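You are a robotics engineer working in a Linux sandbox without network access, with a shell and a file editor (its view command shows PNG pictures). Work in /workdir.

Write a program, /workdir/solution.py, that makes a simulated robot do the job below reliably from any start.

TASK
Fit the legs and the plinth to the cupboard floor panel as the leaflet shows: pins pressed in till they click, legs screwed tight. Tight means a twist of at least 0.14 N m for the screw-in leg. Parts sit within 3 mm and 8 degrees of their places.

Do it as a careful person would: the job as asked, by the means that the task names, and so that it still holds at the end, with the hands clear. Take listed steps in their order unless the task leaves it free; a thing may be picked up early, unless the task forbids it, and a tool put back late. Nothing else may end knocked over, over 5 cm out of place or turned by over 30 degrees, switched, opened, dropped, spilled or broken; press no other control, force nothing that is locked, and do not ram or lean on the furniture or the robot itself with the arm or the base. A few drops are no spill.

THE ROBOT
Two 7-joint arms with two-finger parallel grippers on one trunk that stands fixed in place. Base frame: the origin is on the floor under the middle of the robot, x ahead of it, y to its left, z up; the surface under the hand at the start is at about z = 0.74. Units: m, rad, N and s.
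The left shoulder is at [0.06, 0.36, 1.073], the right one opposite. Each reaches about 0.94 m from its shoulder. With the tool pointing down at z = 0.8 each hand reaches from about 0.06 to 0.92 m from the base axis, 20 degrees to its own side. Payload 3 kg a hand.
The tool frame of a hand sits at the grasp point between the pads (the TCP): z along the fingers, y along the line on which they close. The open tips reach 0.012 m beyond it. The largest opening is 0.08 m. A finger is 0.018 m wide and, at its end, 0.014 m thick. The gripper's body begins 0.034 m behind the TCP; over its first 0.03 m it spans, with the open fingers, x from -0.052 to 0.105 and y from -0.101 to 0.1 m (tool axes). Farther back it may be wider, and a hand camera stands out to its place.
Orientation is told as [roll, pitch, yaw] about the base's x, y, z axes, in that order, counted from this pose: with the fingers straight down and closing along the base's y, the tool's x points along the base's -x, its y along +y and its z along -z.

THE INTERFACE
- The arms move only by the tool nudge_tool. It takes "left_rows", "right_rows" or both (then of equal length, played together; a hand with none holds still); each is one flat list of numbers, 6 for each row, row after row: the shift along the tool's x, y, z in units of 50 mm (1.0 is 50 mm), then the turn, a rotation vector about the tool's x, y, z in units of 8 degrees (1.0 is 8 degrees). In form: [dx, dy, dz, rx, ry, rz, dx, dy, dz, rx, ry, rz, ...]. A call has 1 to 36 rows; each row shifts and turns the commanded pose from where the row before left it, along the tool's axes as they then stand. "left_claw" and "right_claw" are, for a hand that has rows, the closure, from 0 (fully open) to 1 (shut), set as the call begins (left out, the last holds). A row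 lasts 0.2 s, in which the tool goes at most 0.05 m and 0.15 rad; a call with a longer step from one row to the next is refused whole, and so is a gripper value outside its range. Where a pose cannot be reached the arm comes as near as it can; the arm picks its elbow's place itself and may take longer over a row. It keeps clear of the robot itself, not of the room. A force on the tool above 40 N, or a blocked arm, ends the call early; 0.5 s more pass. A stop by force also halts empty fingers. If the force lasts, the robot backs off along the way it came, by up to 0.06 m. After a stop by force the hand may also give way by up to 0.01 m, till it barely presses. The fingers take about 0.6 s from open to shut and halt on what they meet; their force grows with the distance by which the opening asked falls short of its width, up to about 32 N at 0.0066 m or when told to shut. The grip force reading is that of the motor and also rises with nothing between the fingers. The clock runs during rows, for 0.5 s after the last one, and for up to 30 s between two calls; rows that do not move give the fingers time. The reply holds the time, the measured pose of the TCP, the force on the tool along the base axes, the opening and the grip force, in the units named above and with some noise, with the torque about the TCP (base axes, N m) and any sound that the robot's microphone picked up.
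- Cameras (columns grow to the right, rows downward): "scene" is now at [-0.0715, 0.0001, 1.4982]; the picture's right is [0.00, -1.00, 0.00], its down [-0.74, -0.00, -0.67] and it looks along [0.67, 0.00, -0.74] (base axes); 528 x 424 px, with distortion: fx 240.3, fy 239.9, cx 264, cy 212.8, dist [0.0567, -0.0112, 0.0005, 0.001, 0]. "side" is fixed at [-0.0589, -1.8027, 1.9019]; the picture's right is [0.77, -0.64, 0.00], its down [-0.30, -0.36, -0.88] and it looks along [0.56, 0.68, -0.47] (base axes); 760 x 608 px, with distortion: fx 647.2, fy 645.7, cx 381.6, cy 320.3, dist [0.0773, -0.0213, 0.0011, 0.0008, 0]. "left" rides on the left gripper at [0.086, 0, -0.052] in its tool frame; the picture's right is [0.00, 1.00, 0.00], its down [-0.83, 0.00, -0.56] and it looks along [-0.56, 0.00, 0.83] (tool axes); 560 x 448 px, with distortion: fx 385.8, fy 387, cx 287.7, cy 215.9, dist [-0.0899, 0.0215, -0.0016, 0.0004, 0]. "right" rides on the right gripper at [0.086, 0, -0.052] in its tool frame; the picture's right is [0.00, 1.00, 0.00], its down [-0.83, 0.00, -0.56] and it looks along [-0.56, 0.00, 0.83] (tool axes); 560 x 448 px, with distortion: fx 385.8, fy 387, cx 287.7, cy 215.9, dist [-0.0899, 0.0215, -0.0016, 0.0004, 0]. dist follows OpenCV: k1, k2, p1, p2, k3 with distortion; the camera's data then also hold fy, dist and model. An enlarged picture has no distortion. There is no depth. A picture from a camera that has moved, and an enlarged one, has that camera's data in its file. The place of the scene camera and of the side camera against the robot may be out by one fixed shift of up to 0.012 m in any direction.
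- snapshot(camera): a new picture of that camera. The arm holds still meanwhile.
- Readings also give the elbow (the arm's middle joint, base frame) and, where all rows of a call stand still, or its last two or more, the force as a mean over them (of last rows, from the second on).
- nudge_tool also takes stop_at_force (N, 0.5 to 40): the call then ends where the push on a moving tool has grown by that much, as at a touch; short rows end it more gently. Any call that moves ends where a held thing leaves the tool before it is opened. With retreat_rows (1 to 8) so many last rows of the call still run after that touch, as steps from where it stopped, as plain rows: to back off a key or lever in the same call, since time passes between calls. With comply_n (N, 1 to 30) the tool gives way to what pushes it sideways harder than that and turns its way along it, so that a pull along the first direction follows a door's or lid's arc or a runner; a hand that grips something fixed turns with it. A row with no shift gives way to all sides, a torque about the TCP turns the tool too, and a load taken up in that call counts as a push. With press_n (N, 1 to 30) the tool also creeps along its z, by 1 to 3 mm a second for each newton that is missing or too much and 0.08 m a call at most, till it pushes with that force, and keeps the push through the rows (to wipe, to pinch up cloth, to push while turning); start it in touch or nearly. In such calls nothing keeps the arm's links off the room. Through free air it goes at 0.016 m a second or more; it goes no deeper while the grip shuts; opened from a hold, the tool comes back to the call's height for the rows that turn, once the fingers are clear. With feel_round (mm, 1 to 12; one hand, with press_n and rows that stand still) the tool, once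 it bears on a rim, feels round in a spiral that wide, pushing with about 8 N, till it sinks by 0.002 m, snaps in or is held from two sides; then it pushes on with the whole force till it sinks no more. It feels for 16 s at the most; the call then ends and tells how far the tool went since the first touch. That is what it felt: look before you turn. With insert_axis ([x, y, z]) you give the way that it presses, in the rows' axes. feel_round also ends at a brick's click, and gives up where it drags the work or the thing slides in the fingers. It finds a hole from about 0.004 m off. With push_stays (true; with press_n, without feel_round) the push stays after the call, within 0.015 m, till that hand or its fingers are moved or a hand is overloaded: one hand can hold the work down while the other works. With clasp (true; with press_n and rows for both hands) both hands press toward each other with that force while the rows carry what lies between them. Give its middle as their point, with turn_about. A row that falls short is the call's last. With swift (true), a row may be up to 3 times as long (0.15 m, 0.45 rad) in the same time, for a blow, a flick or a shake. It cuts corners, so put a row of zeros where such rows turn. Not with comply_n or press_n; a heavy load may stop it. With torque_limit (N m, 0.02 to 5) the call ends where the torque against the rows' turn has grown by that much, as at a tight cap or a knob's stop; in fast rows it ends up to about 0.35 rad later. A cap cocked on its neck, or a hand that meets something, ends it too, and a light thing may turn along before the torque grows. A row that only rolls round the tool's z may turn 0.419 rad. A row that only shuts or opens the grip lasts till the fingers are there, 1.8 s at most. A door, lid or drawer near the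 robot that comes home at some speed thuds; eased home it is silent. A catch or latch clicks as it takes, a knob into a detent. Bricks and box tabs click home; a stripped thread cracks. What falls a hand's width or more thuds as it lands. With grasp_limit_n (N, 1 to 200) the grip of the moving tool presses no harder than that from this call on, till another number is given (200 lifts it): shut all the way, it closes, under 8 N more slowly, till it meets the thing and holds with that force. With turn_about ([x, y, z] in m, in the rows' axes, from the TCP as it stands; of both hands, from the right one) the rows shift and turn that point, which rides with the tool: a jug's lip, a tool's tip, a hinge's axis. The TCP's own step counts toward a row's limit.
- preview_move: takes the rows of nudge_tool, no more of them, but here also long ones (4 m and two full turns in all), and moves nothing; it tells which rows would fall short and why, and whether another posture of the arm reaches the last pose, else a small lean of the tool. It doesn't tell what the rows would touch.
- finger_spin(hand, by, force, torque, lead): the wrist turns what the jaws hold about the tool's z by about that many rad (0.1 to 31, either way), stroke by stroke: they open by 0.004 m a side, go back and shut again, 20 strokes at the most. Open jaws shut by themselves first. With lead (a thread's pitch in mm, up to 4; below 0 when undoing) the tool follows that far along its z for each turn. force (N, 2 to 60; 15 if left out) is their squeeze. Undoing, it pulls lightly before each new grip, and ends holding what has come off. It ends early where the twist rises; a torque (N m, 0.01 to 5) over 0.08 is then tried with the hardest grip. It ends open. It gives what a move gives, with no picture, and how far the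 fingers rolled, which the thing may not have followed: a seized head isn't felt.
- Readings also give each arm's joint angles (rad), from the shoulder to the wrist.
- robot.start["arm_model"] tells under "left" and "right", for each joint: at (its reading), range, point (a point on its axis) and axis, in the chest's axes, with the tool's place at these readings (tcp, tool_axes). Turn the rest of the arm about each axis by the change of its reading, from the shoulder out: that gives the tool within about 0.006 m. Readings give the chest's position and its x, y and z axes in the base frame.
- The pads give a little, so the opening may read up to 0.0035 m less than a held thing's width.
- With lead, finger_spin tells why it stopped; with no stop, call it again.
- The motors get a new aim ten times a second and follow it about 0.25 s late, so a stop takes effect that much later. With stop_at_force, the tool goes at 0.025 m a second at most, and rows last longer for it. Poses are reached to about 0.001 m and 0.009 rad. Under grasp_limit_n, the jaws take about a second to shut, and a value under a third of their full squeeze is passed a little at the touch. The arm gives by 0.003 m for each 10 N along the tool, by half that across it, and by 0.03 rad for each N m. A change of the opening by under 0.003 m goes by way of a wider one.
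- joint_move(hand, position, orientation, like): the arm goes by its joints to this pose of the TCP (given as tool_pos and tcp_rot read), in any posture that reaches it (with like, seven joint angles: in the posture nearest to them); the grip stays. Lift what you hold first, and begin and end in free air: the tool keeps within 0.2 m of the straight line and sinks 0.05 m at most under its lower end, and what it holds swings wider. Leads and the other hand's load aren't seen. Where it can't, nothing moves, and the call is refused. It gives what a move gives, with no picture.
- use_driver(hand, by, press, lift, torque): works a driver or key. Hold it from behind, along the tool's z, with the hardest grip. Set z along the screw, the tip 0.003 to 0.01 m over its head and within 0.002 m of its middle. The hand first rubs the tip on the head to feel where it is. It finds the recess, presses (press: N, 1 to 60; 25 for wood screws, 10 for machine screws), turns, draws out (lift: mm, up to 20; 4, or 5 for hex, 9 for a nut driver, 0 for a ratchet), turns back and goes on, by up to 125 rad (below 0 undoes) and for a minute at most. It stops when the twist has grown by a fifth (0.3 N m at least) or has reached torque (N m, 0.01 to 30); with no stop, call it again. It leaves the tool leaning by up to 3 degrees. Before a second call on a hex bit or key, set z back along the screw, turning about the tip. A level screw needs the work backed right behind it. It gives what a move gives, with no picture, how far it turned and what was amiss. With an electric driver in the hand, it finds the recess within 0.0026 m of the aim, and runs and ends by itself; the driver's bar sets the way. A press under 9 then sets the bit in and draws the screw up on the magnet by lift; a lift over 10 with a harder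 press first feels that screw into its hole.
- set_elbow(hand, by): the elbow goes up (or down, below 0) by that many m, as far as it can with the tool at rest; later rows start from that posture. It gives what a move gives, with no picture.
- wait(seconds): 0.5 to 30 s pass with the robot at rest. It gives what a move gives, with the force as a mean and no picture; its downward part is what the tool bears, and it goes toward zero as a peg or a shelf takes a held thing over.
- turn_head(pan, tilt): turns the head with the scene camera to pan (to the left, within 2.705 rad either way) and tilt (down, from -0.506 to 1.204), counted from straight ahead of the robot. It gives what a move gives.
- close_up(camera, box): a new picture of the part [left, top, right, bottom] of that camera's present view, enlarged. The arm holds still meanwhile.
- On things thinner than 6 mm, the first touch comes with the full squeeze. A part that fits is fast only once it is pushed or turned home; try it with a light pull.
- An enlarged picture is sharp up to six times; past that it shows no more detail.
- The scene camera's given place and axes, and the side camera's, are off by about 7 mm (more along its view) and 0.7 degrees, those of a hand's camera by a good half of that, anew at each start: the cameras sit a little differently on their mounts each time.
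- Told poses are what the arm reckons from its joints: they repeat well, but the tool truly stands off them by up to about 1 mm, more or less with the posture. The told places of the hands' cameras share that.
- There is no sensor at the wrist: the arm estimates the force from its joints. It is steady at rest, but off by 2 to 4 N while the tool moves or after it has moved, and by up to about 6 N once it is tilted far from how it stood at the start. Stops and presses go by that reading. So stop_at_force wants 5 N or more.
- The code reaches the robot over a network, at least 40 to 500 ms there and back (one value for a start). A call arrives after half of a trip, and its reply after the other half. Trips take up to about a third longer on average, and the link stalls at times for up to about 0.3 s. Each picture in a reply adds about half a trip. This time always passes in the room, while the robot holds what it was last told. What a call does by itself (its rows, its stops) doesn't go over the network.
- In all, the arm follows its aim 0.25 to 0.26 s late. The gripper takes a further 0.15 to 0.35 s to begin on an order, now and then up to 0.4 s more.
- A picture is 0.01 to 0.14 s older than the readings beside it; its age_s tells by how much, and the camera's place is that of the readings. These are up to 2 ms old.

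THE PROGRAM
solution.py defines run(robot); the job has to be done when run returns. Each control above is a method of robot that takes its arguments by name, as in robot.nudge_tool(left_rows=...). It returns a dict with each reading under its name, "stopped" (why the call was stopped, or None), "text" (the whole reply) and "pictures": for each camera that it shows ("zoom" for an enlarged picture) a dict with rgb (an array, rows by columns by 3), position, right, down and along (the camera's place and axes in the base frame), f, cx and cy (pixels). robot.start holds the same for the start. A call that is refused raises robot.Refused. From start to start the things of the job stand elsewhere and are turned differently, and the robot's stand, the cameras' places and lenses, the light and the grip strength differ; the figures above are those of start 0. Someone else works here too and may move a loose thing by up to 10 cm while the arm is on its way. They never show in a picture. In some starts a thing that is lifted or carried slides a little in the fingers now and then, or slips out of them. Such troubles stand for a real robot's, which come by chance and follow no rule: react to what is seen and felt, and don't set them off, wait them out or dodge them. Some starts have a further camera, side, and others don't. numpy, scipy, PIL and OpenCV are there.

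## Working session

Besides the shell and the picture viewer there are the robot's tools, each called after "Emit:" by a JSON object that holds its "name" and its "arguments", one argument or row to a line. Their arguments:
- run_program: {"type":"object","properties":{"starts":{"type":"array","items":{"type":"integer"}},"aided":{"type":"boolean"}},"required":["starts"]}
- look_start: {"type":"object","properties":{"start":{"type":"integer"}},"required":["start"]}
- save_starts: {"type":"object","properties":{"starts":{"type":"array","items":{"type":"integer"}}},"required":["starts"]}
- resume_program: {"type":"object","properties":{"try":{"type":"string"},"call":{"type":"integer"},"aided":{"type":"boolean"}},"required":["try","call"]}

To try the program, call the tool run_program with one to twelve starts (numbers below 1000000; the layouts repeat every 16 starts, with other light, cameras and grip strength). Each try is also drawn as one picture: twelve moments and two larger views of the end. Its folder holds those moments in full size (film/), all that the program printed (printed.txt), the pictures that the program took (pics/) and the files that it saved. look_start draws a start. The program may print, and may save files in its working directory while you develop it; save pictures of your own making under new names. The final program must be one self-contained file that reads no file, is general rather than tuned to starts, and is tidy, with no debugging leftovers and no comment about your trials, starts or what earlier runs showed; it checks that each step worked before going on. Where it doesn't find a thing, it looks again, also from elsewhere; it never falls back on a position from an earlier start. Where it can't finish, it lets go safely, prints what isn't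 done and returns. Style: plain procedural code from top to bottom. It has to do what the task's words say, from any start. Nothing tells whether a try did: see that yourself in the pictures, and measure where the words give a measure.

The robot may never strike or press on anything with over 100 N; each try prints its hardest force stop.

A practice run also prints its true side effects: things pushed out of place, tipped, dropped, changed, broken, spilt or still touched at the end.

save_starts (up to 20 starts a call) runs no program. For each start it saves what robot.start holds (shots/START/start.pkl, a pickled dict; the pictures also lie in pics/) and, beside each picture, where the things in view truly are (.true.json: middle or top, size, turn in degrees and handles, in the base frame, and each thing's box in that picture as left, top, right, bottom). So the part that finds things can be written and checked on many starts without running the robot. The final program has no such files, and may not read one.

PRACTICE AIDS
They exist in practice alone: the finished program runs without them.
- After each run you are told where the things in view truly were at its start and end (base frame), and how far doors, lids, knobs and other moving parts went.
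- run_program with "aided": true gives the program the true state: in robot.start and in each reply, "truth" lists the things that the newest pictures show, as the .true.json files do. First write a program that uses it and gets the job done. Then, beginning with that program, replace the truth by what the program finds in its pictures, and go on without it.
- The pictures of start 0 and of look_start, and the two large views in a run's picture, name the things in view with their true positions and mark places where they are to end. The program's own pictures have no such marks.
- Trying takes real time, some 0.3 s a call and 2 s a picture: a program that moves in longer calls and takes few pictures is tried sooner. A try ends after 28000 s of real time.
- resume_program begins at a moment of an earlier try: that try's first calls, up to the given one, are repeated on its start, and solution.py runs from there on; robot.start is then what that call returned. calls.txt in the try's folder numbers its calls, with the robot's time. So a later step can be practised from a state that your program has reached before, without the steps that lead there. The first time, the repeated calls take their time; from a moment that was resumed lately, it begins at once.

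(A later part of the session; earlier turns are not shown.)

```bash
cd /workdir; ls; wc -l src/*.py dev/*.py; cat build.sh
```

```text
build.sh
dev
pics
runs
shots
solution.py
src
start0
v
    82 src/a_head.py
   137 src/b_shape.py
   146 src/c_arm.py
   103 src/d_edge.py
    94 src/e_parts.py
    74 src/f_view.py
   265 src/g_find.py
    64 src/h_room.py
   125 src/i_move.py
   101 src/j_survey.py
   322 src/k_plan.py
   385 src/l_hand.py
    38 dev/base0.py
    23 dev/cal0.py
    82 dev/common.py
     9 dev/dbg2.py
    23 dev/dbg_plan.py
     2 dev/ed.py
    13 dev/lay.py
     5 dev/ls_things.py
    19 dev/m_col.py
    17 dev/m_hand.py
    29 dev/m_leaf.py
    29 dev/m_plinth.py
    24 dev/m_plinth2.py
    13 dev/m_racks.py
    29 dev/m_stands.py
    88 dev/meas.py
    42 dev/meas2.py
    24 dev/mont.py
    21 dev/ortho.py
    15 dev/sh.py
     5 dev/showlog.py
     5 dev/showsurvey.py
    32 dev/survey.py
    20 dev/survey2.py
    19 dev/t_cal.py
    22 dev/t_cal2.py
    20 dev/t_col.py
    23 dev/t_det.py
     7 dev/t_ik.py
     9 dev/t_mask.py
    37 dev/t_pinfit.py
    22 dev/t_pins.py
    31 dev/t_plan.py
    24 dev/t_refit.py
    27 dev/t_search.py
    14 dev/t_views.py
     9 dev/t_x.py
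    94 dev/trace.py
    77 dev/x1.py
    18 dev/x2.py
    43 dev/x3.py
    57 dev/x_base.py
    28 dev/y1.py
    96 dev/y_base.py
    16 dev/z1.py
  3198 total
#!/bin/sh
cd /workdir; if [ "$1" = final ]; then cat src/*.py > solution.py; else cat src/*.py dev/trace.py > solution.py; fi; python -m pyflakes solution.py 2>/dev/null; python -c "import ast;ast.parse(open('solution.py').read())"; wc -l solution.py
```

```bash
cd /workdir; cat src/i_move.py
```

```text
# ---------------------------------------------------------------- moving about and looking (bench frame)

class Setback(Exception):
    """A step didn't work out; the things concerned have to be looked at again."""


def tool_of(arm):
    return inverse(arm.bench) @ arm.tool


def aim_of(arm):
    return inverse(arm.bench) @ arm.aim


def move(arm, stops, step=0.045, opening=None, **options):
    claw = None if opening is None else 1 - opening / 0.08
    return follow(arm, reach_path(arm, [arm.bench @ T for T in stops], step), claw, **options)


def stay(arm, rows=1, opening=None, **options):
    return follow(arm, [arm.aim] * rows, None if opening is None else 1 - opening / 0.08, **options)


def glide(arm, stops, step=0.045, opening=None):
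    """A move through free air that ends at rest; there the tool shows how far the reckoned aim has drifted."""
    reply = move(arm, list(stops) + [stops[-1]], step, opening)
    distance, angle = pose_gap(arm.aim, arm.tool)
    share = 1 if distance > 1.5 * MM or angle > 0.015 else 0.4
    arm.aim = arm.aim @ step_pose(share * pose_step(inverse(arm.aim) @ arm.tool))
    if reply["stopped"]:
        raise Setback("the %s hand was stopped on its way: %s" % (arm.hand, reply["stopped"]))


def settle(arm, target):
    """Go the last short way to a pose, and make up for what is left over."""
    for _ in range(4):
        glide(arm, [target], 0.02)
        distance, angle = pose_gap(tool_of(arm), target)
        if distance < 0.6 * MM and angle < 0.009:
            break


def ease_of(arm, tools):
    return solve_joints(arm, arm.bench @ tools)[1]


def obstacles(world, arm, margin):
    """The heights that this hand has to clear: the parts, and the other hand if it holds one."""
    hands = [Record(kind=Record(skin=hand_cloud(a.opening)), pose=tool_of(a)) for a in world.arms if a is not arm and a.held]
    heights = heights_with(world, [t for t in world.things if t is not arm.held] + world.ghosts + hands)
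    return np.maximum(widened(np.where(world.ground > 20 * MM, np.float32(0), heights), margin), world.ground - margin)


def way_across(arm, target, heights, cloud):
    """The lowest clear way to a place over the target: straight, or else turning the hand over the panel."""
    here = aim_of(arm)
    for level in min(here[2, 3], target[2, 3]) + np.arange(0, 0.32, 0.025):
        ends = [shifted(T, UP * max(level - T[2, 3], 0)) for T in (here, target)]
        inward = [pose(np.r_[np.clip(T[:2, 3], [-0.3, -0.3], [0.09, 0.24]), T[2, 3]], T[:3, :3]) for T in ends]
        for stops in (ends, [ends[0], *inward, ends[1]]):
            path = reach_path(Record(**{**vars(arm), "aim": arm.bench @ ends[0]}), arm.bench @ np.array(stops), 0.02)
            if sunk(heights, inverse(arm.bench) @ np.array(path), cloud).max() < -12 * MM:
                return stops
    return stops


def travel(world, arm, target, opening=None):
    """Take the hand, with what it holds, up, across and down to a pose; the other hand makes room if it is empty."""
    for other in world.arms:
        if other is not arm and not other.resting and not other.held:
            rest(world, other)
    arm.resting = False
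    cross(world, arm, target, opening)


def cross(world, arm, target, opening=None):
    heights, cloud = obstacles(world, arm, 12 * MM), hand_cloud(max(arm.opening, opening or 0))
    if arm.held:
        cloud = np.vstack([cloud, carry(arm.grip, arm.held.kind.skin[::5])])
    for _ in range(3):
        glide(arm, way_across(arm, target, heights, cloud) + [target], opening=opening)
        distance, angle = pose_gap(tool_of(arm), target)
        if distance < 4 * MM and angle < 0.04:
            return
    raise Setback("the %s hand doesn't reach its aim" % arm.hand)


def rest(world, arm):
    """Put the hand away, high at its own side."""
    cross(world, arm, inverse(arm.bench) @ pose([0.35, 0.42 if arm.hand == "left" else -0.42, 1.05]) @ DOWNWARD)
    arm.resting = True


def picture(arm, place=None, size=None):
    """A picture from the hand's camera without distortion: the whole view, or a part of that size round a place."""
    rows, columns = arm.picture["rgb"].shape[:2]
    box = np.array([0, 0, columns, rows], float)
    if place is not None:
        q = carry(inverse(tool_of(arm) @ arm.lens @ arm.mount), place)
        half = box[2:] / 2 * np.clip(arm.picture["f"] * size / max(q[2], 0.03) / rows, 1 / 6, 1)
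        middle = arm.picture["f"] * q[:2] / max(q[2], 0.03) + [arm.picture["cx"], arm.picture["cy"]]
        middle = np.clip(middle, half, box[2:] - half)
        box = np.r_[middle - half, middle + half]
    zoom = arm.robot.close_up(camera=arm.hand, box=[float(b) for b in box])["pictures"]["zoom"]
    note_tool(arm, told_camera(zoom) @ inverse(arm.lens))
    return make_view(arm, zoom)


def look(world, arms, place, distance, yaw, lean):
    """A whole view of a place, from as near to that side (yaw) and that lean from the vertical as an arm can."""
    ways = [(abs(dy) + 2 * abs(dl), turn(2, yaw + dy) @ turn(1, 34 * DEG - lean - dl) @ DOWNWARD)
            for dy in np.arange(-12, 12) * 15 * DEG for dl in np.arange(-1, 4) * 9 * DEG]
    choices = []
    for arm in arms:
        tools = np.array([shifted(T, place - (T @ arm.lens)[:3, 3] - distance * (T @ arm.lens)[:3, 2]) for _, T in ways])
        heights = widened(obstacles(world, arm, 12 * MM), 10 * MM)
        good = (ease_of(arm, tools) > 0.12) & (sunk(heights, tools, hand_cloud(0.08)) < -20 * MM)
        choices += [(ways[i][0] + 0.5 * arm.resting, arm, tools[i]) for i in np.flatnonzero(good)]
    if not choices:
        return []
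    _, arm, tool = min(choices, key=lambda c: c[0])
    travel(world, arm, tool, opening=0.08)
    return [picture(arm)]
```

```bash
cd /workdir; cat src/l_hand.py
```

```text
# ---------------------------------------------------------------- taking, passing and putting down

def other_arm(world, arm):
    return world.arms[arm is world.arms[0]]


def close_view(arm, kind, T):
    return picture(arm, carry(T, kind.middle), 2 * kind.radius + 30 * MM)


def keep_hold(world, arm):
    """If the part has left the fingers, it has to be looked for below the hand."""
    if arm.opening < arm.width - 4 * MM:
        thing, arm.held = arm.held, None
        forget(world, thing, tool_of(arm)[:3, 3])
        raise Setback("a %s has slipped out of the %s hand" % (thing.kind.name, arm.hand))


def measure_grip(world, arm, more_views=()):
    """See how the part sits in the fingers; it may have slid along the pads or turned between them."""
    thing = arm.held
    views = [close_view(arm, thing.kind, thing.pose)] + list(more_views)
    keep_hold(world, arm)
    tool = tool_of(arm)
    best, grade = refit(world, thing, thing.pose, views, tool, (0.7, 0.7, 0.7, 0.3, 1, 1), (2.5, 1.5, 1, 0.7))
    slides = [(0, 0, 0), (0, 6, 0), (5, 0, 0), (-5, 0, 0), (0, 0, 15), (0, 0, -15)][:1 if grade > 0.7 else 6]
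    fits = [refit(world, thing, tool @ pose([x * MM, 0, z * MM]) @ turn(1, tilt * DEG) @ arm.grip, views, tool,
                  (5, 0.7, 5, 0.5, 10, 5), (8, 6, 4, 2.5, 1.5, 1, 0.7)) for x, z, tilt in slides]
    best, grade = max([(best, grade + 0.07)] + fits, key=lambda fit: fit[1])
    if grade > 0.45:
        thing.pose, arm.grip = best, inverse(tool) @ best
    return grade > 0.45


def check_grip(world, arm, more_views=()):
    if not measure_grip(world, arm, more_views):
        raise Setback("the %s isn't seen properly in the %s hand" % (arm.held.kind.name, arm.hand))


def close_in(world, arm, thing, T, n):
    """From the standoff, go in with grasp number n and shut the fingers on the part."""
    grasps = world.grasps[thing.kind.name]
    target = T @ grasps.approach[n]
    settle(arm, target @ back(STANDOFF))
    for short, step in ((8 * MM, 0.01), (0, 0.005)):
        move(arm, [target @ back(short)], step, stop_at_force=9)
        if pose_gap(tool_of(arm), target @ back(short))[0] > 2.5 * MM:
            break
    else:
        stay(arm, opening=0)
        if -3.5 * MM < arm.opening - grasps.width[n] < 2 * MM:
            offset = pose_step(inverse(tool_of(arm)) @ target) * [1, 0, 1, 0, 1, 1]
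            arm.held, arm.width, arm.grip = thing, arm.opening, step_pose(offset) @ inverse(grasps.tool[n])
            return
        stay(arm, opening=grasps.opening[n])
    world.failed.append(target)
    move(arm, [target @ back(STANDOFF)], 0.015)
    raise Setback("the %s hand got no hold of a %s" % (arm.hand, thing.kind.name))


def pick_up(world, route):
    arm, thing, n, T = route.arm, route.thing, route.grasp, route.start
    kind, grasps = thing.kind, world.grasps[thing.kind.name]
    standoff = grasps.approach[n] @ back(STANDOFF)
    travel(world, arm, shifted(T @ standoff, 0.07 * UP), grasps.opening[n])
    views = [picture(arm)]
    review(world, views)
    if world.trails:
        raise Setback("something has been moved")
    T = confirm(world, thing, T, views)
    glide(arm, [T @ standoff], 0.02)
    thing.origin = T = confirm(world, thing, T, views + [close_view(arm, kind, T)])
    try:
        close_in(world, arm, thing, T, n)
    except Setback:
        forget(world, thing)
        raise
    here = aim_of(arm)
    out = UP if T[2, 2] > 0.995 or kind is PLINTH else -here[:3, 2]
    reply = move(arm, [shifted(here, 32 * MM * out)], 0.008, stop_at_force=16)
    keep_hold(world, arm)
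    if reply["stopped"]:
        world.failed.append(here)
        move(arm, [here], 0.008, stop_at_force=10)
        let_go(arm)
        forget(world, thing)
        raise Setback("a %s doesn't come free" % kind.name)
    glide(arm, [shifted(here, 32 * MM * out + 30 * MM * UP)], 0.02)
    check_grip(world, arm)


def let_go(arm, slack=SLACK):
    """Open the fingers a little and draw them back."""
    arm.held = None
    stay(arm, 2, min(arm.width + slack + 1 * MM, 0.08))
    glide(arm, [aim_of(arm) @ back(STANDOFF)], 0.012)


def hand_over(world, route):
    """Pass the part to the other hand, which takes it in a better way."""
    giver, taker, thing = route.arm, other_arm(world, route.arm), route.thing
    grasps, m = world.grasps[thing.kind.name], route.second
    travel(world, giver, route.meeting @ inverse(giver.grip))
    check_grip(world, giver)
    T, views = thing.pose, []
    travel(world, taker, T @ grasps.tool[m] @ back(0.1), grasps.width[m] + 2 * SLACK)
    for distance in (0.08, STANDOFF):
        glide(taker, [T @ grasps.tool[m] @ back(distance)], 0.02)
        views.append(close_view(taker, thing.kind, T))
        T, grade = refit(world, thing, T, views, T, (2, 2, 2, 1.5, 1.5, 1.5))
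    stay(giver)
    keep_hold(world, giver)
    if grade < 0.45:
        raise Setback("the %s hand doesn't see the %s that it is to take" % (taker.hand, thing.kind.name))
    close_in(world, taker, thing, T, m)
    let_go(giver, 2 * SLACK)
    glide(giver, [aim_of(giver) @ back(0.055)], 0.03)
    rest(world, giver)
    check_grip(world, taker)
    return taker


def unload(arm, idle):
    """Ease off till the hand barely presses; idle is the force that is read in free air."""
    for _ in range(3):
        if arm.force[2] - idle[2] > 4:
            move(arm, [shifted(aim_of(arm), (arm.force[2] - idle[2] - 2) / 1.9 * MM * UP)])


def set_down(world, arm, spot):
    thing = arm.held
    travel(world, arm, shifted(spot, 16 * MM * UP) @ inverse(arm.grip))
    deeper = 3.3 * MM if measure_grip(world, arm) else 10 * MM
    settle(arm, shifted(spot, 8 * MM * UP) @ inverse(arm.grip))
    idle = arm.force
    move(arm, [shifted(spot, -deeper * UP) @ inverse(arm.grip)], 0.003, stop_at_force=5)
    unload(arm, idle)
    keep_hold(world, arm)
    thing.moves += 1
    let_go(arm)
    confirm(world, thing, spot, [close_view(arm, thing.kind, spot)])


def lay_aside(world, arm):
    """Put the held part down on a free spot: standing if the grip allows it, else as it lay."""
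    room = make_room(world, arm.held)
    for attitude in (np.eye(4), pose(axes=arm.held.origin[:3, :3])):
        spots = parkings(world, room, arm.held, attitude, ())
        spot = best_parking(world, room, spots, HANDS.index(arm.hand), inverse(arm.grip), arm.width)[1]
        if spot is not None:
            return set_down(world, arm, spot)
    set_down(world, arm, arm.held.origin)


# ---------------------------------------------------------------- fitting the parts

TIGHT = 0.25


def seated(kind, T, goal):
    distance, angle = mismatch(kind, T, goal)
    return distance < 2.5 * MM and angle < 6 * DEG


def socket_under(world, place, views):
    """The socket at a place, with its pose brought up to date; till it is pinned it may have been turned."""
    socket = min((t for t in world.things if t.kind is SOCKET and t.fitted), key=lambda t: pose_gap(t.pose, place)[0])
    fits = [refit(world, socket, socket.pose @ turn(2, twist * DEG), views, socket.pose, (1, 1, 0.5, 0.3, 0.3, 2))
            for twist in (0, 9, -9, 18, -18, 27, -27)]
    T, grade = max([(fits[0][0], fits[0][1] + 0.04)] + fits[1:], key=lambda fit: fit[1])
    if grade > 0.5:
        socket.pose = T
    if not seated(SOCKET, socket.pose, socket.goal):
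        socket.fitted = False
        raise Setback("a socket has turned out of its place")
    return socket


def line_up(world, arm, target):
    """Hold the part over its place and look at both. Gives the target as its mouth lies, and as its seat lies."""
    kind, helper = arm.held.kind, other_arm(world, arm)
    above = shifted(target, (kind.entry + min(0.8 * kind.radius, 40 * MM)) * UP)
    travel(world, arm, above @ inverse(arm.grip))
    if kind is PLINTH:
        end = carry(above, [0, 0.1 if helper.hand == "left" else -0.1, 0.03])
        try:
            views = look(world, [helper], end, 0.28, np.sign(end[1]) * -70 * DEG, 48 * DEG)
        except Setback:
            views = []
        check_grip(world, arm, views)
    else:
        check_grip(world, arm)
    if kind in (SOCKET, PLINTH):
        return target, target
    socket = socket_under(world, target, [picture(arm, target[:3, 3], 0.12)])
    off = (socket.pose[:3, 3] - socket.goal[:3, 3]) * [1, 1, 0]
    mouth = shifted(socket.goal, off) @ turn(2, heading(socket.pose) - heading(socket.goal)) @ inverse(socket.goal) @ target
    return mouth, shifted(mouth, target[:3, 3] + off - mouth[:3, 3])


def rise(arm, target):
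    """How high the held part is over its seat."""
    return arm.held.pose[2, 3] - target[2, 3]


def press(arm, force, **options):
    """Push straight down with that force; gives the reply's text."""
    down = [float(x) for x in tool_of(arm)[:3, :3].T @ -UP]
    return stay(arm, 3, press_n=force, insert_axis=down, **options)["text"]


def insert(world, arm, target):
    """Lower the part into its place, feeling for the hole if it bears on the rim. Gives "clicked", "in" or None."""
    kind = arm.held.kind
    mouth, target = line_up(world, arm, target)
    settle(arm, shifted(mouth, (kind.entry + 5 * MM) * UP) @ inverse(arm.grip))
    idle, seat, entered = arm.force, shifted(target, kind.thread * UP), (kind.entry - 2 * MM) * UP
    stops = [shifted(mouth, entered), shifted(target, entered), shifted(seat, -3 * MM * UP)]
    heard = move(arm, [T @ inverse(arm.grip) for T in stops], 0.004, stop_at_force=7)["text"]
    height = np.inf
    while 5.5 * MM < rise(arm, seat) < height - 3 * MM and "snap" not in heard:
        height = rise(arm, seat)
        heard += press(arm, 14, feel_round=2.5)
        keep_hold(world, arm)
    if rise(arm, seat) < 5.5 * MM and "snap" not in heard:
        heard += press(arm, kind.push)
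    unload(arm, idle)
    keep_hold(world, arm)
    if kind is PIN and "snap" not in heard:
        measure_grip(world, arm)
    if "snap" in heard or rise(arm, seat) < 2.3 * MM:
        return "clicked" if "snap" in heard else "in"
    move(arm, [shifted(aim_of(arm), (kind.entry + 8 * MM - rise(arm, target)) * UP)], 0.008, stop_at_force=20)


def press_home(arm, target):
    """Push on a pin with the shut fingertips; tells whether it clicked."""
    axes = aim_of(arm)[:3, :3]
    over = pose(carry(target, (PIN.hi[2] + 9 * MM) * UP), axes) @ back(12 * MM)
    glide(arm, [shifted(over, 25 * MM * UP), over], 0.012, opening=0)
    heard = press(arm, 30) + press(arm, 30)
    glide(arm, [over, over @ back(30 * MM)], 0.012)
    glide(arm, [aim_of(arm)] * 3, opening=0.03)
    return "snap" in heard


def screw_tight(world, arm, target):
    """Turn the leg till the twist has risen and the leg is seen to sit down on its socket."""
    leg, arm.held = arm.held, None
    for _ in range(4):
        grasp = pose(carry(leg.pose, [0, 0, 62 * MM]), swung(tool_of(arm), UP, -UP)[:3, :3])
        distance, angle = pose_gap(grasp, tool_of(arm))
        if angle > 1.5 * DEG or distance > 1.5 * MM:
            stay(arm, opening=0.07)
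            settle(arm, grasp)
        reply = take_readings(arm, arm.robot.finger_spin(hand=arm.hand, by=31, force=20, torque=TIGHT, lead=4))
        arm.aim, views = arm.tool, [close_view(arm, LEG, leg.pose)]
        fits = [refit(world, leg, shifted(target, z * MM * UP), views, target, (0.7, 0.7, 3, 0.5, 0.5, 5)) for z in (0, 4, 8, 12)]
        leg.pose, grade = max(fits, key=lambda fit: fit[1])
        if grade < 0.35:
            return False
        if "torque asked for" in reply["text"] and seated(LEG, leg.pose, target):
            return True
    return False


def fit(world, arm, route):
    """Put the held part into its place and see that it sits there."""
    thing, target, outcome = route.thing, route.target, None
    for _ in range(3):
        outcome = outcome or insert(world, arm, target)
    if not outcome:
        world.failed.append(target @ inverse(arm.grip))
        raise Setback("a %s doesn't go into its place" % thing.kind.name)
    thing.goal = route.goal
    thing.fitted = screw_tight(world, arm, target) if thing.kind is LEG else outcome == "clicked"
    let_go(arm, 2 * SLACK if thing.kind is LEG else SLACK)
    if thing.kind is PIN and not thing.fitted:
        thing.fitted = press_home(arm, target)
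    if thing.fitted:
        thing.pose = target
        return
    views = [close_view(arm, thing.kind, target)]
    glide(arm, [shifted(aim_of(arm), 0.06 * UP)])
    T = confirm(world, thing, thing.pose if thing.kind is LEG else target, views + [picture(arm)])
    if thing.kind is LEG:
        print("Not done: a leg is in its socket but didn't come tight")
    elif not seated(thing.kind, T, route.goal):
        raise Setback("a %s doesn't sit right" % thing.kind.name)
    thing.fitted = True


# ---------------------------------------------------------------- the job

def open_goals(world, goals):
    return [goal for goal in goals if not any(t.fitted and t.goal is goal for t in world.things)]


def recover(world):
    """After a setback: empty the hands with care, and look for what has gone astray."""
    for arm in sorted(world.arms, key=lambda a: a.held is not None):
        take_readings(arm, world.robot.wait(seconds=0.5))
        if arm.held:
            keep_hold(world, arm)
            lay_aside(world, arm)
        elif not arm.resting:
            arm.aim = arm.tool
            glide(arm, [aim_of(arm) @ back(STANDOFF)], 0.02)
    search(world)


def advance(world, kind, goals):
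    """One move toward the step of the leaflet that is due."""
    route = next_route(world, [t for t in world.things if t.kind is kind and not t.fitted], goals)
    if route is None:
        return False
    pick_up(world, route)
    arm = route.arm if route.meeting is None else hand_over(world, route)
    if route.goal is None:
        set_down(world, arm, route.target)
    else:
        fit(world, arm, route)
    return True


def set_up(world):
    """Find the panel, the true places of the cameras, and the parts."""
    find_bench(world)
    views = survey(world)
    for arm in world.arms:
        if calibrate(arm, [v for v in views if v.arm is arm]) < 0.45:
            raise Setback("the panel's edges aren't seen clearly")
    world.ground = fixed_heights(table_edge(views))
    take_stock(world, views)
    world.ready = True


def assemble(world):
    """Work through the leaflet move by move, till all is done or nothing helps any more."""
    setbacks, surveys = 0, 0
    for _ in range(80):
        due = [(kind, open_goals(world, goals)) for kind, goals in GOALS if open_goals(world, goals)]
        if not due or setbacks > 5 or surveys > 2:
            return
        try:
            if setbacks:
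                recover(world)
            if not world.ready:
                set_up(world)
            if not advance(world, *due[0]):
                surveys += 1
                views = survey(world, surveys * 40 * DEG)
                world.ghosts += [t for t in world.things if not t.fitted]
                world.things = [t for t in world.things if t.fitted]
                take_stock(world, views)
            setbacks = 0
        except (Setback, world.robot.Refused) as setback:
            print("Setback:", setback)
            setbacks += 1


def withdraw(world, arm):
    """Leave on the bench what the hand still holds, and put the hand away."""
    try:
        if arm.held:
            lay_aside(world, arm)
    except (Setback, world.robot.Refused):
        if arm.held:
            move(arm, [shifted(aim_of(arm), -0.35 * UP)], 0.01, stop_at_force=6)
            let_go(arm)
    try:
        rest(world, arm)
    except (Setback, world.robot.Refused) as setback:
        print("Setback:", setback)


def run(robot):
    world = Record(robot=robot, arms=[make_arm(robot, hand) for hand in HANDS], ready=False, things=[], trails=[],
                   ghosts=[], missed=[], failed=[], ground=fixed_heights(0.255), grasps=grasp_tables())
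    assemble(world)
    for arm in world.arms:
        withdraw(world, arm)
    for kind, goals in GOALS:
        if open_goals(world, goals):
            print("Not done: %d x %s" % (len(open_goals(world, goals)), kind.name))
```

```bash
cd /workdir; cat src/a_head.py src/c_arm.py src/j_survey.py
```

```text
"""Fit sockets, pins, ring clips, legs and the plinth to the cupboard floor panel, in the leaflet's order."""
from types import SimpleNamespace as Record

import cv2
import numpy as np
from scipy import ndimage
from scipy.spatial import ConvexHull
from scipy.spatial.transform import Rotation

MM = 0.001
DEG = np.pi / 180
HANDS = ("left", "right")
UP = np.array([0.0, 0.0, 1.0])


# ---------------------------------------------------------------- poses (4 x 4 matrices)

def pose(place=(0, 0, 0), axes=None):
    T = np.eye(4)
    T[:3, 3] = place
    if axes is not None:
        T[:3, :3] = axes
    return T


def turn(axis, angle):
    """A pose that turns about the x (0), y (1) or z (2) axis."""
    T = np.eye(4)
    i, j = (axis + 1) % 3, (axis + 2) % 3
    T[i, i] = T[j, j] = np.cos(angle)
    T[j, i] = np.sin(angle)
    T[i, j] = -T[j, i]
    return T


def step_pose(d):
    """The pose of a small step: three shifts and a rotation vector."""
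    return pose(d[:3], cv2.Rodrigues(np.array(d[3:6], float))[0])


def pose_step(T):
    return np.r_[T[:3, 3], Rotation.from_matrix(T[:3, :3]).as_rotvec()]


def inverse(T):
    return pose(-T[:3, 3] @ T[:3, :3], T[:3, :3].T)


def carry(T, points):
    return np.asarray(points) @ T[:3, :3].T + T[:3, 3]


def shifted(T, by):
    return pose(T[:3, 3] + by, T[:3, :3])


def unit(v):
    return v / np.maximum(np.linalg.norm(v, axis=-1, keepdims=True), 1e-12)


def angle_between(a, b):
    return float(np.arccos(np.clip(unit(a) @ unit(b), -1, 1)))


def wrapped(angle):
    return (angle + np.pi) % (2 * np.pi) - np.pi


def heading(T):
    return float(np.arctan2(T[1, 0], T[0, 0]))


def swung(T, axis, to):
    """The pose turned by the shortest way so that a direction (in its own axes) points as asked."""
    now = T[:3, :3] @ axis
    return pose(T[:3, 3], step_pose(np.r_[0, 0, 0, unit(np.cross(now, to)) * angle_between(now, to)])[:3, :3] @ T[:3, :3])


def upright(T):
    return swung(T, UP, UP)


# ---------------------------------------------------------------- the arms: reach, paths and calls

DOWNWARD = turn(1, np.pi)


def told_tool(reply, hand):
    axes = Rotation.from_euler("xyz", reply[hand + "_tcp_rot"]).as_matrix() @ DOWNWARD[:3, :3]
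    return pose(reply[hand + "_tool_pos"], axes)


def told_camera(picture):
    u, _, vt = np.linalg.svd(np.c_[picture["right"], picture["down"], picture["along"]])
    return pose(picture["position"], u @ vt)


def make_arm(robot, hand):
    start, model = robot.start, robot.start["arm_model"][hand]
    chest = pose(start["chest position"], np.array(start["chest axes"]).T)
    tool = told_tool(start, hand)
    return Record(robot=robot, hand=hand, tool=tool, aim=tool, joints=np.array(start[hand + "_joint angles"]),
                  opening=start[hand + "_opening"], force=np.zeros(3), held=None, grip=None, width=0, resting=False,
                  lens=inverse(tool) @ told_camera(start["pictures"][hand]), picture=start["pictures"][hand],
                  mount=np.eye(4), bench=np.eye(4), white=np.zeros(3),
                  at=np.array(model["at"]), limits=np.array(model["range"]),
                  points=carry(chest, model["point"]), axes=unit(np.array(model["axis"]) @ chest[:3, :3].T),
                  tool_at=chest @ pose(model["tcp"], np.array(model["tool_axes"]).T))


def forward(arm, joints):
    """For many sets of joint angles: the tool's poses, and each joint's place and axis."""
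    n = len(joints)
    R, p = np.tile(np.eye(3), (n, 1, 1)), np.zeros((n, 3))
    places, axes = np.zeros((n, 7, 3)), np.zeros((n, 7, 3))
    for i in range(7):
        places[:, i], axes[:, i] = R @ arm.points[i] + p, R @ arm.axes[i]
        K = np.cross(np.eye(3), arm.axes[i])
        angle = (joints[:, i] - arm.at[i])[:, None, None]
        R = R @ (np.eye(3) + np.sin(angle) * K + (1 - np.cos(angle)) * (K @ K))
        p = places[:, i] - R @ arm.points[i]
    tools = np.tile(np.eye(4), (n, 1, 1))
    tools[:, :3, :3], tools[:, :3, 3] = R @ arm.tool_at[:3, :3], R @ arm.tool_at[:3, 3] + p
    return tools, places, axes


def lean_and_yaw(tools):
    """Split orientations into a yaw of the downward tool and the lean (a rotation vector) that follows it."""
    z = tools[..., :3, 2]
    lean = unit(np.cross(-UP, z)) * np.arccos(np.clip(-z[..., 2:], -1, 1))
    x = Rotation.from_rotvec(-lean).apply(np.array(tools[..., :3, 0]))
    return lean, np.arctan2(-x[..., 1], -x[..., 0])


def bearing(arm, tools):
    """The direction from the shoulder to the wrist."""
    wrist = tools[..., :3, 3] - 0.2 * tools[..., :3, 2] - arm.points[0]
    return np.arctan2(wrist[..., 1], wrist[..., 0])


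def solve_joints(arm, tools):
    """Joint angles (elbow up) for many tool poses, and how easy each is: below 0 it is out of reach."""
    low, high = arm.limits.T
    swing = bearing(arm, tools) - bearing(arm, arm.tool_at)
    roll = lean_and_yaw(tools)[1] - lean_and_yaw(arm.tool_at)[1] - swing
    joints = np.tile(arm.at, (len(tools), 1))
    joints[:, 0] += np.sign(arm.axes[0, 2]) * swing
    middle = (low[6] + high[6]) / 2
    joints[:, 6] = middle + wrapped(joints[:, 6] + np.sign(arm.axes[6, 2]) * roll - middle)
    give = np.array([1, 1, 0.25, 1, 1, 1, 1])
    for _ in range(22):
        now, places, axes = forward(arm, joints)
        error = np.c_[tools[:, :3, 3] - now[:, :3, 3],
                      0.3 * Rotation.from_matrix(tools[:, :3, :3] @ now[:, :3, :3].transpose(0, 2, 1)).as_rotvec()]
        J = np.concatenate([np.cross(axes, now[:, None, :3, 3] - places), 0.3 * axes], axis=2) * give[:, None]
        change = give * (J @ np.linalg.solve(J.transpose(0, 2, 1) @ J + 2e-4 * np.eye(6), error[..., None]))[..., 0]
        joints = joints + change / np.maximum(abs(change).max(axis=1, keepdims=True) / 0.4, 1)
        joints[:, 3] = np.clip(joints[:, 3], 0.55, high[3] + 0.2)
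    ease = np.minimum(joints - low, high - joints).min(axis=1) - 0.12
    ease = np.minimum(ease, joints[:, 3] - 0.72)
    return joints, np.where(np.linalg.norm(error, axis=1) < 1 * MM, ease, -1.0)


def reach_path(arm, stops, step=0.045):
    """Tool poses from the present aim through the stops, resting at each and rolling as the wrist's range allows."""
    tools = np.array([arm.aim] + list(stops))
    leans, yaws = lean_and_yaw(tools)
    rolls = np.r_[arm.joints[6], solve_joints(arm, tools[1:])[0][:, 6]] * np.sign(arm.axes[6, 2])
    path = []
    for i in range(len(stops)):
        yaw = wrapped(yaws[i + 1] - yaws[i])
        if abs(yaw) > 0.5:
            expected = rolls[i + 1] - rolls[i] + bearing(arm, tools[i + 1]) - bearing(arm, tools[i])
            yaw = expected + wrapped(yaw - expected)
        shift, lean = tools[i + 1, :3, 3] - tools[i, :3, 3], leans[i + 1] - leans[i]
        count = int(max(np.linalg.norm(shift) / step, (abs(yaw) + np.linalg.norm(lean)) / 0.14)) + 1
        for s in np.arange(1, count + 1) / count:
            path.append(step_pose(np.r_[tools[i, :3, 3] + s * shift, leans[i] + s * lean])
                        @ turn(2, yaws[i] + s * yaw) @ DOWNWARD)
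        if i + 1 < len(stops) and count > 1:
            path.append(path[-1])
    return path


def as_rows(start, path):
    steps = [pose_step(inverse(a) @ b) for a, b in zip([start] + path, path)]
    return [float(x) for d in steps for x in np.r_[d[:3] / 0.05, d[3:] / (8 * DEG)]]


def note_tool(arm, tool):
    arm.tool = tool
    if arm.held:
        arm.held.pose = inverse(arm.bench) @ tool @ arm.grip


def take_readings(arm, reply):
    note_tool(arm, told_tool(reply, arm.hand))
    arm.joints, arm.force = np.array(reply[arm.hand + "_joint angles"]), np.array(reply[arm.hand + "_wrist_force"])
    arm.opening = reply[arm.hand + "_opening"]
    return reply


def pose_gap(a, b):
    """The distance and the angle between two poses."""
    d = pose_step(inverse(a) @ b)
    return np.linalg.norm(d[:3]), np.linalg.norm(d[3:])


def follow(arm, path, claw=None, **options):
    """Send the tool along a path (told base frame) and keep track of the pose that the robot is left aiming at."""
    if claw is not None:
        options[arm.hand + "_claw"] = float(np.clip(claw, 0, 1))
    for k in range(0, len(path), 36):
        part = path[k:k + 36]
        reply = take_readings(arm, arm.robot.nudge_tool(**{arm.hand + "_rows": as_rows(arm.aim, part)}, **options))
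        if "now the measured one" in reply["text"] or "out of reach" in reply["text"]:
            arm.aim = arm.tool
        elif reply["stopped"]:
            way = unit(part[-1][:3, 3] - arm.aim[:3, 3])
            nearest = min([arm.aim] + part, key=lambda T: pose_gap(T, arm.tool)[0])
            arm.aim = shifted(nearest, way * (way @ (arm.tool[:3, 3] - nearest[:3, 3])))
        else:
            arm.aim = part[-1]
            continue
        break
    return reply


# ---------------------------------------------------------------- keeping track of the parts

def find_bench(world):
    """Look for the panel on the table in front of the robot; it gives the bench frame."""
    for x, y in ((0.6, 0.05), (0.6, 0.25), (0.6, -0.15), (0.45, 0.05), (0.72, 0.05)):
        for arm in world.arms:
            arm.bench = pose([x, y, 0.74 - TABLE])
        for view in look(world, world.arms[:1], np.zeros(3), 0.42, -100 * DEG, 0):
            T, fit = locate_panel(view, 0.0)
            if fit > 0.6:
                for arm in world.arms:
                    arm.bench = arm.bench @ T
                return
    raise Setback("the panel isn't to be seen")


def survey(world, twist=0):
    """Views of the whole bench; each hand takes the panel and its own side, from all round."""
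    views = []
    for arm, side in zip(world.arms, (1, -1)):
        stations = [(0, 40 * side, 420, -100 * side, 0)] + [(-40 * side, 0, 310, yaw, 34) for yaw in (-160, -90, 0, 90)[::side]]
        stations += [(-130, 0, 330, 0, 0) if side > 0 else (210, 0, 330, -160, 0)]
        stations += [(x, 260 * side, 330, yaw, 22) for x, way in ((150, 1), (-100, -1)) for yaw in (-150, -30, 90)[::way]]
        for x, y, distance, yaw, lean in stations:
            views += look(world, [arm], np.array([x, y, 0]) * MM, distance * MM, yaw * DEG + twist, lean * DEG)
    return views


def missing(world, kind):
    return kind.count - sum(t.kind is kind for t in world.things)


def take_stock(world, views, area=WORK_AREA):
    """Add the missing parts that these views show. Tells whether all are known now."""
    for kinds in ([PLINTH], [LEG, SOCKET], [CLIP], [PIN]):
        found = find_parts(world, kinds, views, area) if views and any(missing(world, k) for k in kinds) else []
        for kind in kinds:
            world.things += [t for t in found if t.kind is kind][:missing(world, kind)]
    world.ghosts = [t for t in world.ghosts if missing(world, t.kind)]
    return not any(missing(world, kind) for kind in KINDS)


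def forget(world, thing, place=None):
    """Strike a part off the list, and note where to look for it; till it is found, the hands keep off its old place."""
    world.things = [t for t in world.things if t is not thing]
    world.ghosts += [thing] * (place is None)
    world.trails.append(centre_of(thing) if place is None else place)


def review(world, views):
    """Forget the loose parts that near views should show, but don't; one found again where it was missed is believed."""
    for thing in [t for t in world.things if not t.fitted and all(t is not arm.held for arm in world.arms)]:
        place, others = centre_of(thing), [t for t in world.things if t is not thing]
        near = [v for v in views if np.linalg.norm(v.camera[:3, 3] - place) < 0.4]
        windows = windows_on(place, max(1.6 * thing.kind.radius, 40 * MM), thing.kind.colour, near, others)
        alike, shown = likeness(thing.kind, thing.pose, windows) if windows else (0, 0)
        if shown > 0.5 and alike < 0.3 and all(np.linalg.norm(place - p) > 4 * MM for p in world.missed):
            world.missed.append(place)
            forget(world, thing)


def search(world):
    """Look from several sides for the parts that have been lost sight of."""
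    while world.trails:
        place, views = np.clip(world.trails[0], WORK_AREA.lo, WORK_AREA.hi) * [1, 1, 0], []
        area = Record(lo=np.maximum(place - 0.14, WORK_AREA.lo), hi=np.minimum(place + 0.14, WORK_AREA.hi))
        for ways in (((-150, 22), (-30, 22), (90, 22)), ((30, 34), (-90, 5), (150, 34))):
            for yaw, lean in ways:
                views += look(world, world.arms, place, 0.3, yaw * DEG, lean * DEG)
            review(world, views)
            if take_stock(world, views, area):
                world.trails = []
                return
        world.trails = [p for p in world.trails if np.linalg.norm((p - world.trails[0])[:2]) > 30 * MM]


def refit(world, thing, T, views, frame, spreads, reaches=(4, 2.5, 1.5, 1, 0.7)):
    """The part's pose in fresh views, near where it is thought to be, and a grade for how well it shows there."""
    kind, viewers = thing.kind, [v.arm for v in views]
    others = [t for t in world.things if t is not thing]
    others += [Record(kind=hand_shape(a.opening), pose=tool_of(a)) for a in world.arms
               if not a.resting and any(a is not viewer for viewer in viewers)]
    screens = screens_near(others, carry(T, kind.middle), kind.radius) + [(JIG, np.eye(4))]
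    T, edges = fit_pose(kind, T, views, reaches, screens, firmness(T, frame, spreads))
    windows = windows_on(carry(T, kind.middle), max(1.6 * kind.radius, 30 * MM), kind.colour, views[-1:], others)
    alike, shown = likeness(kind, T, windows) if windows else (0, 0)
    weight = min(shown / 0.3, 1)
    return T, max((edges + weight * alike) / (1 + weight), 0 if kind is PIN else edges - 0.12)


def confirm(world, thing, T, views):
    """Note the part's exact pose from fresh views; if it isn't there, it has to be looked for."""
    spreads = (3, 3, 0.7, 0.5, 0.5, 5) if T[2, 2] > 0.999 else (3, 3, 1.5, 2, 2, 5)
    T, grade = refit(world, thing, T, views, pose(carry(T, thing.kind.middle)), spreads)
    if grade < 0.55:
        forget(world, thing)
        raise Setback("a %s isn't where it was" % thing.kind.name)
    thing.pose = T
    return T
```

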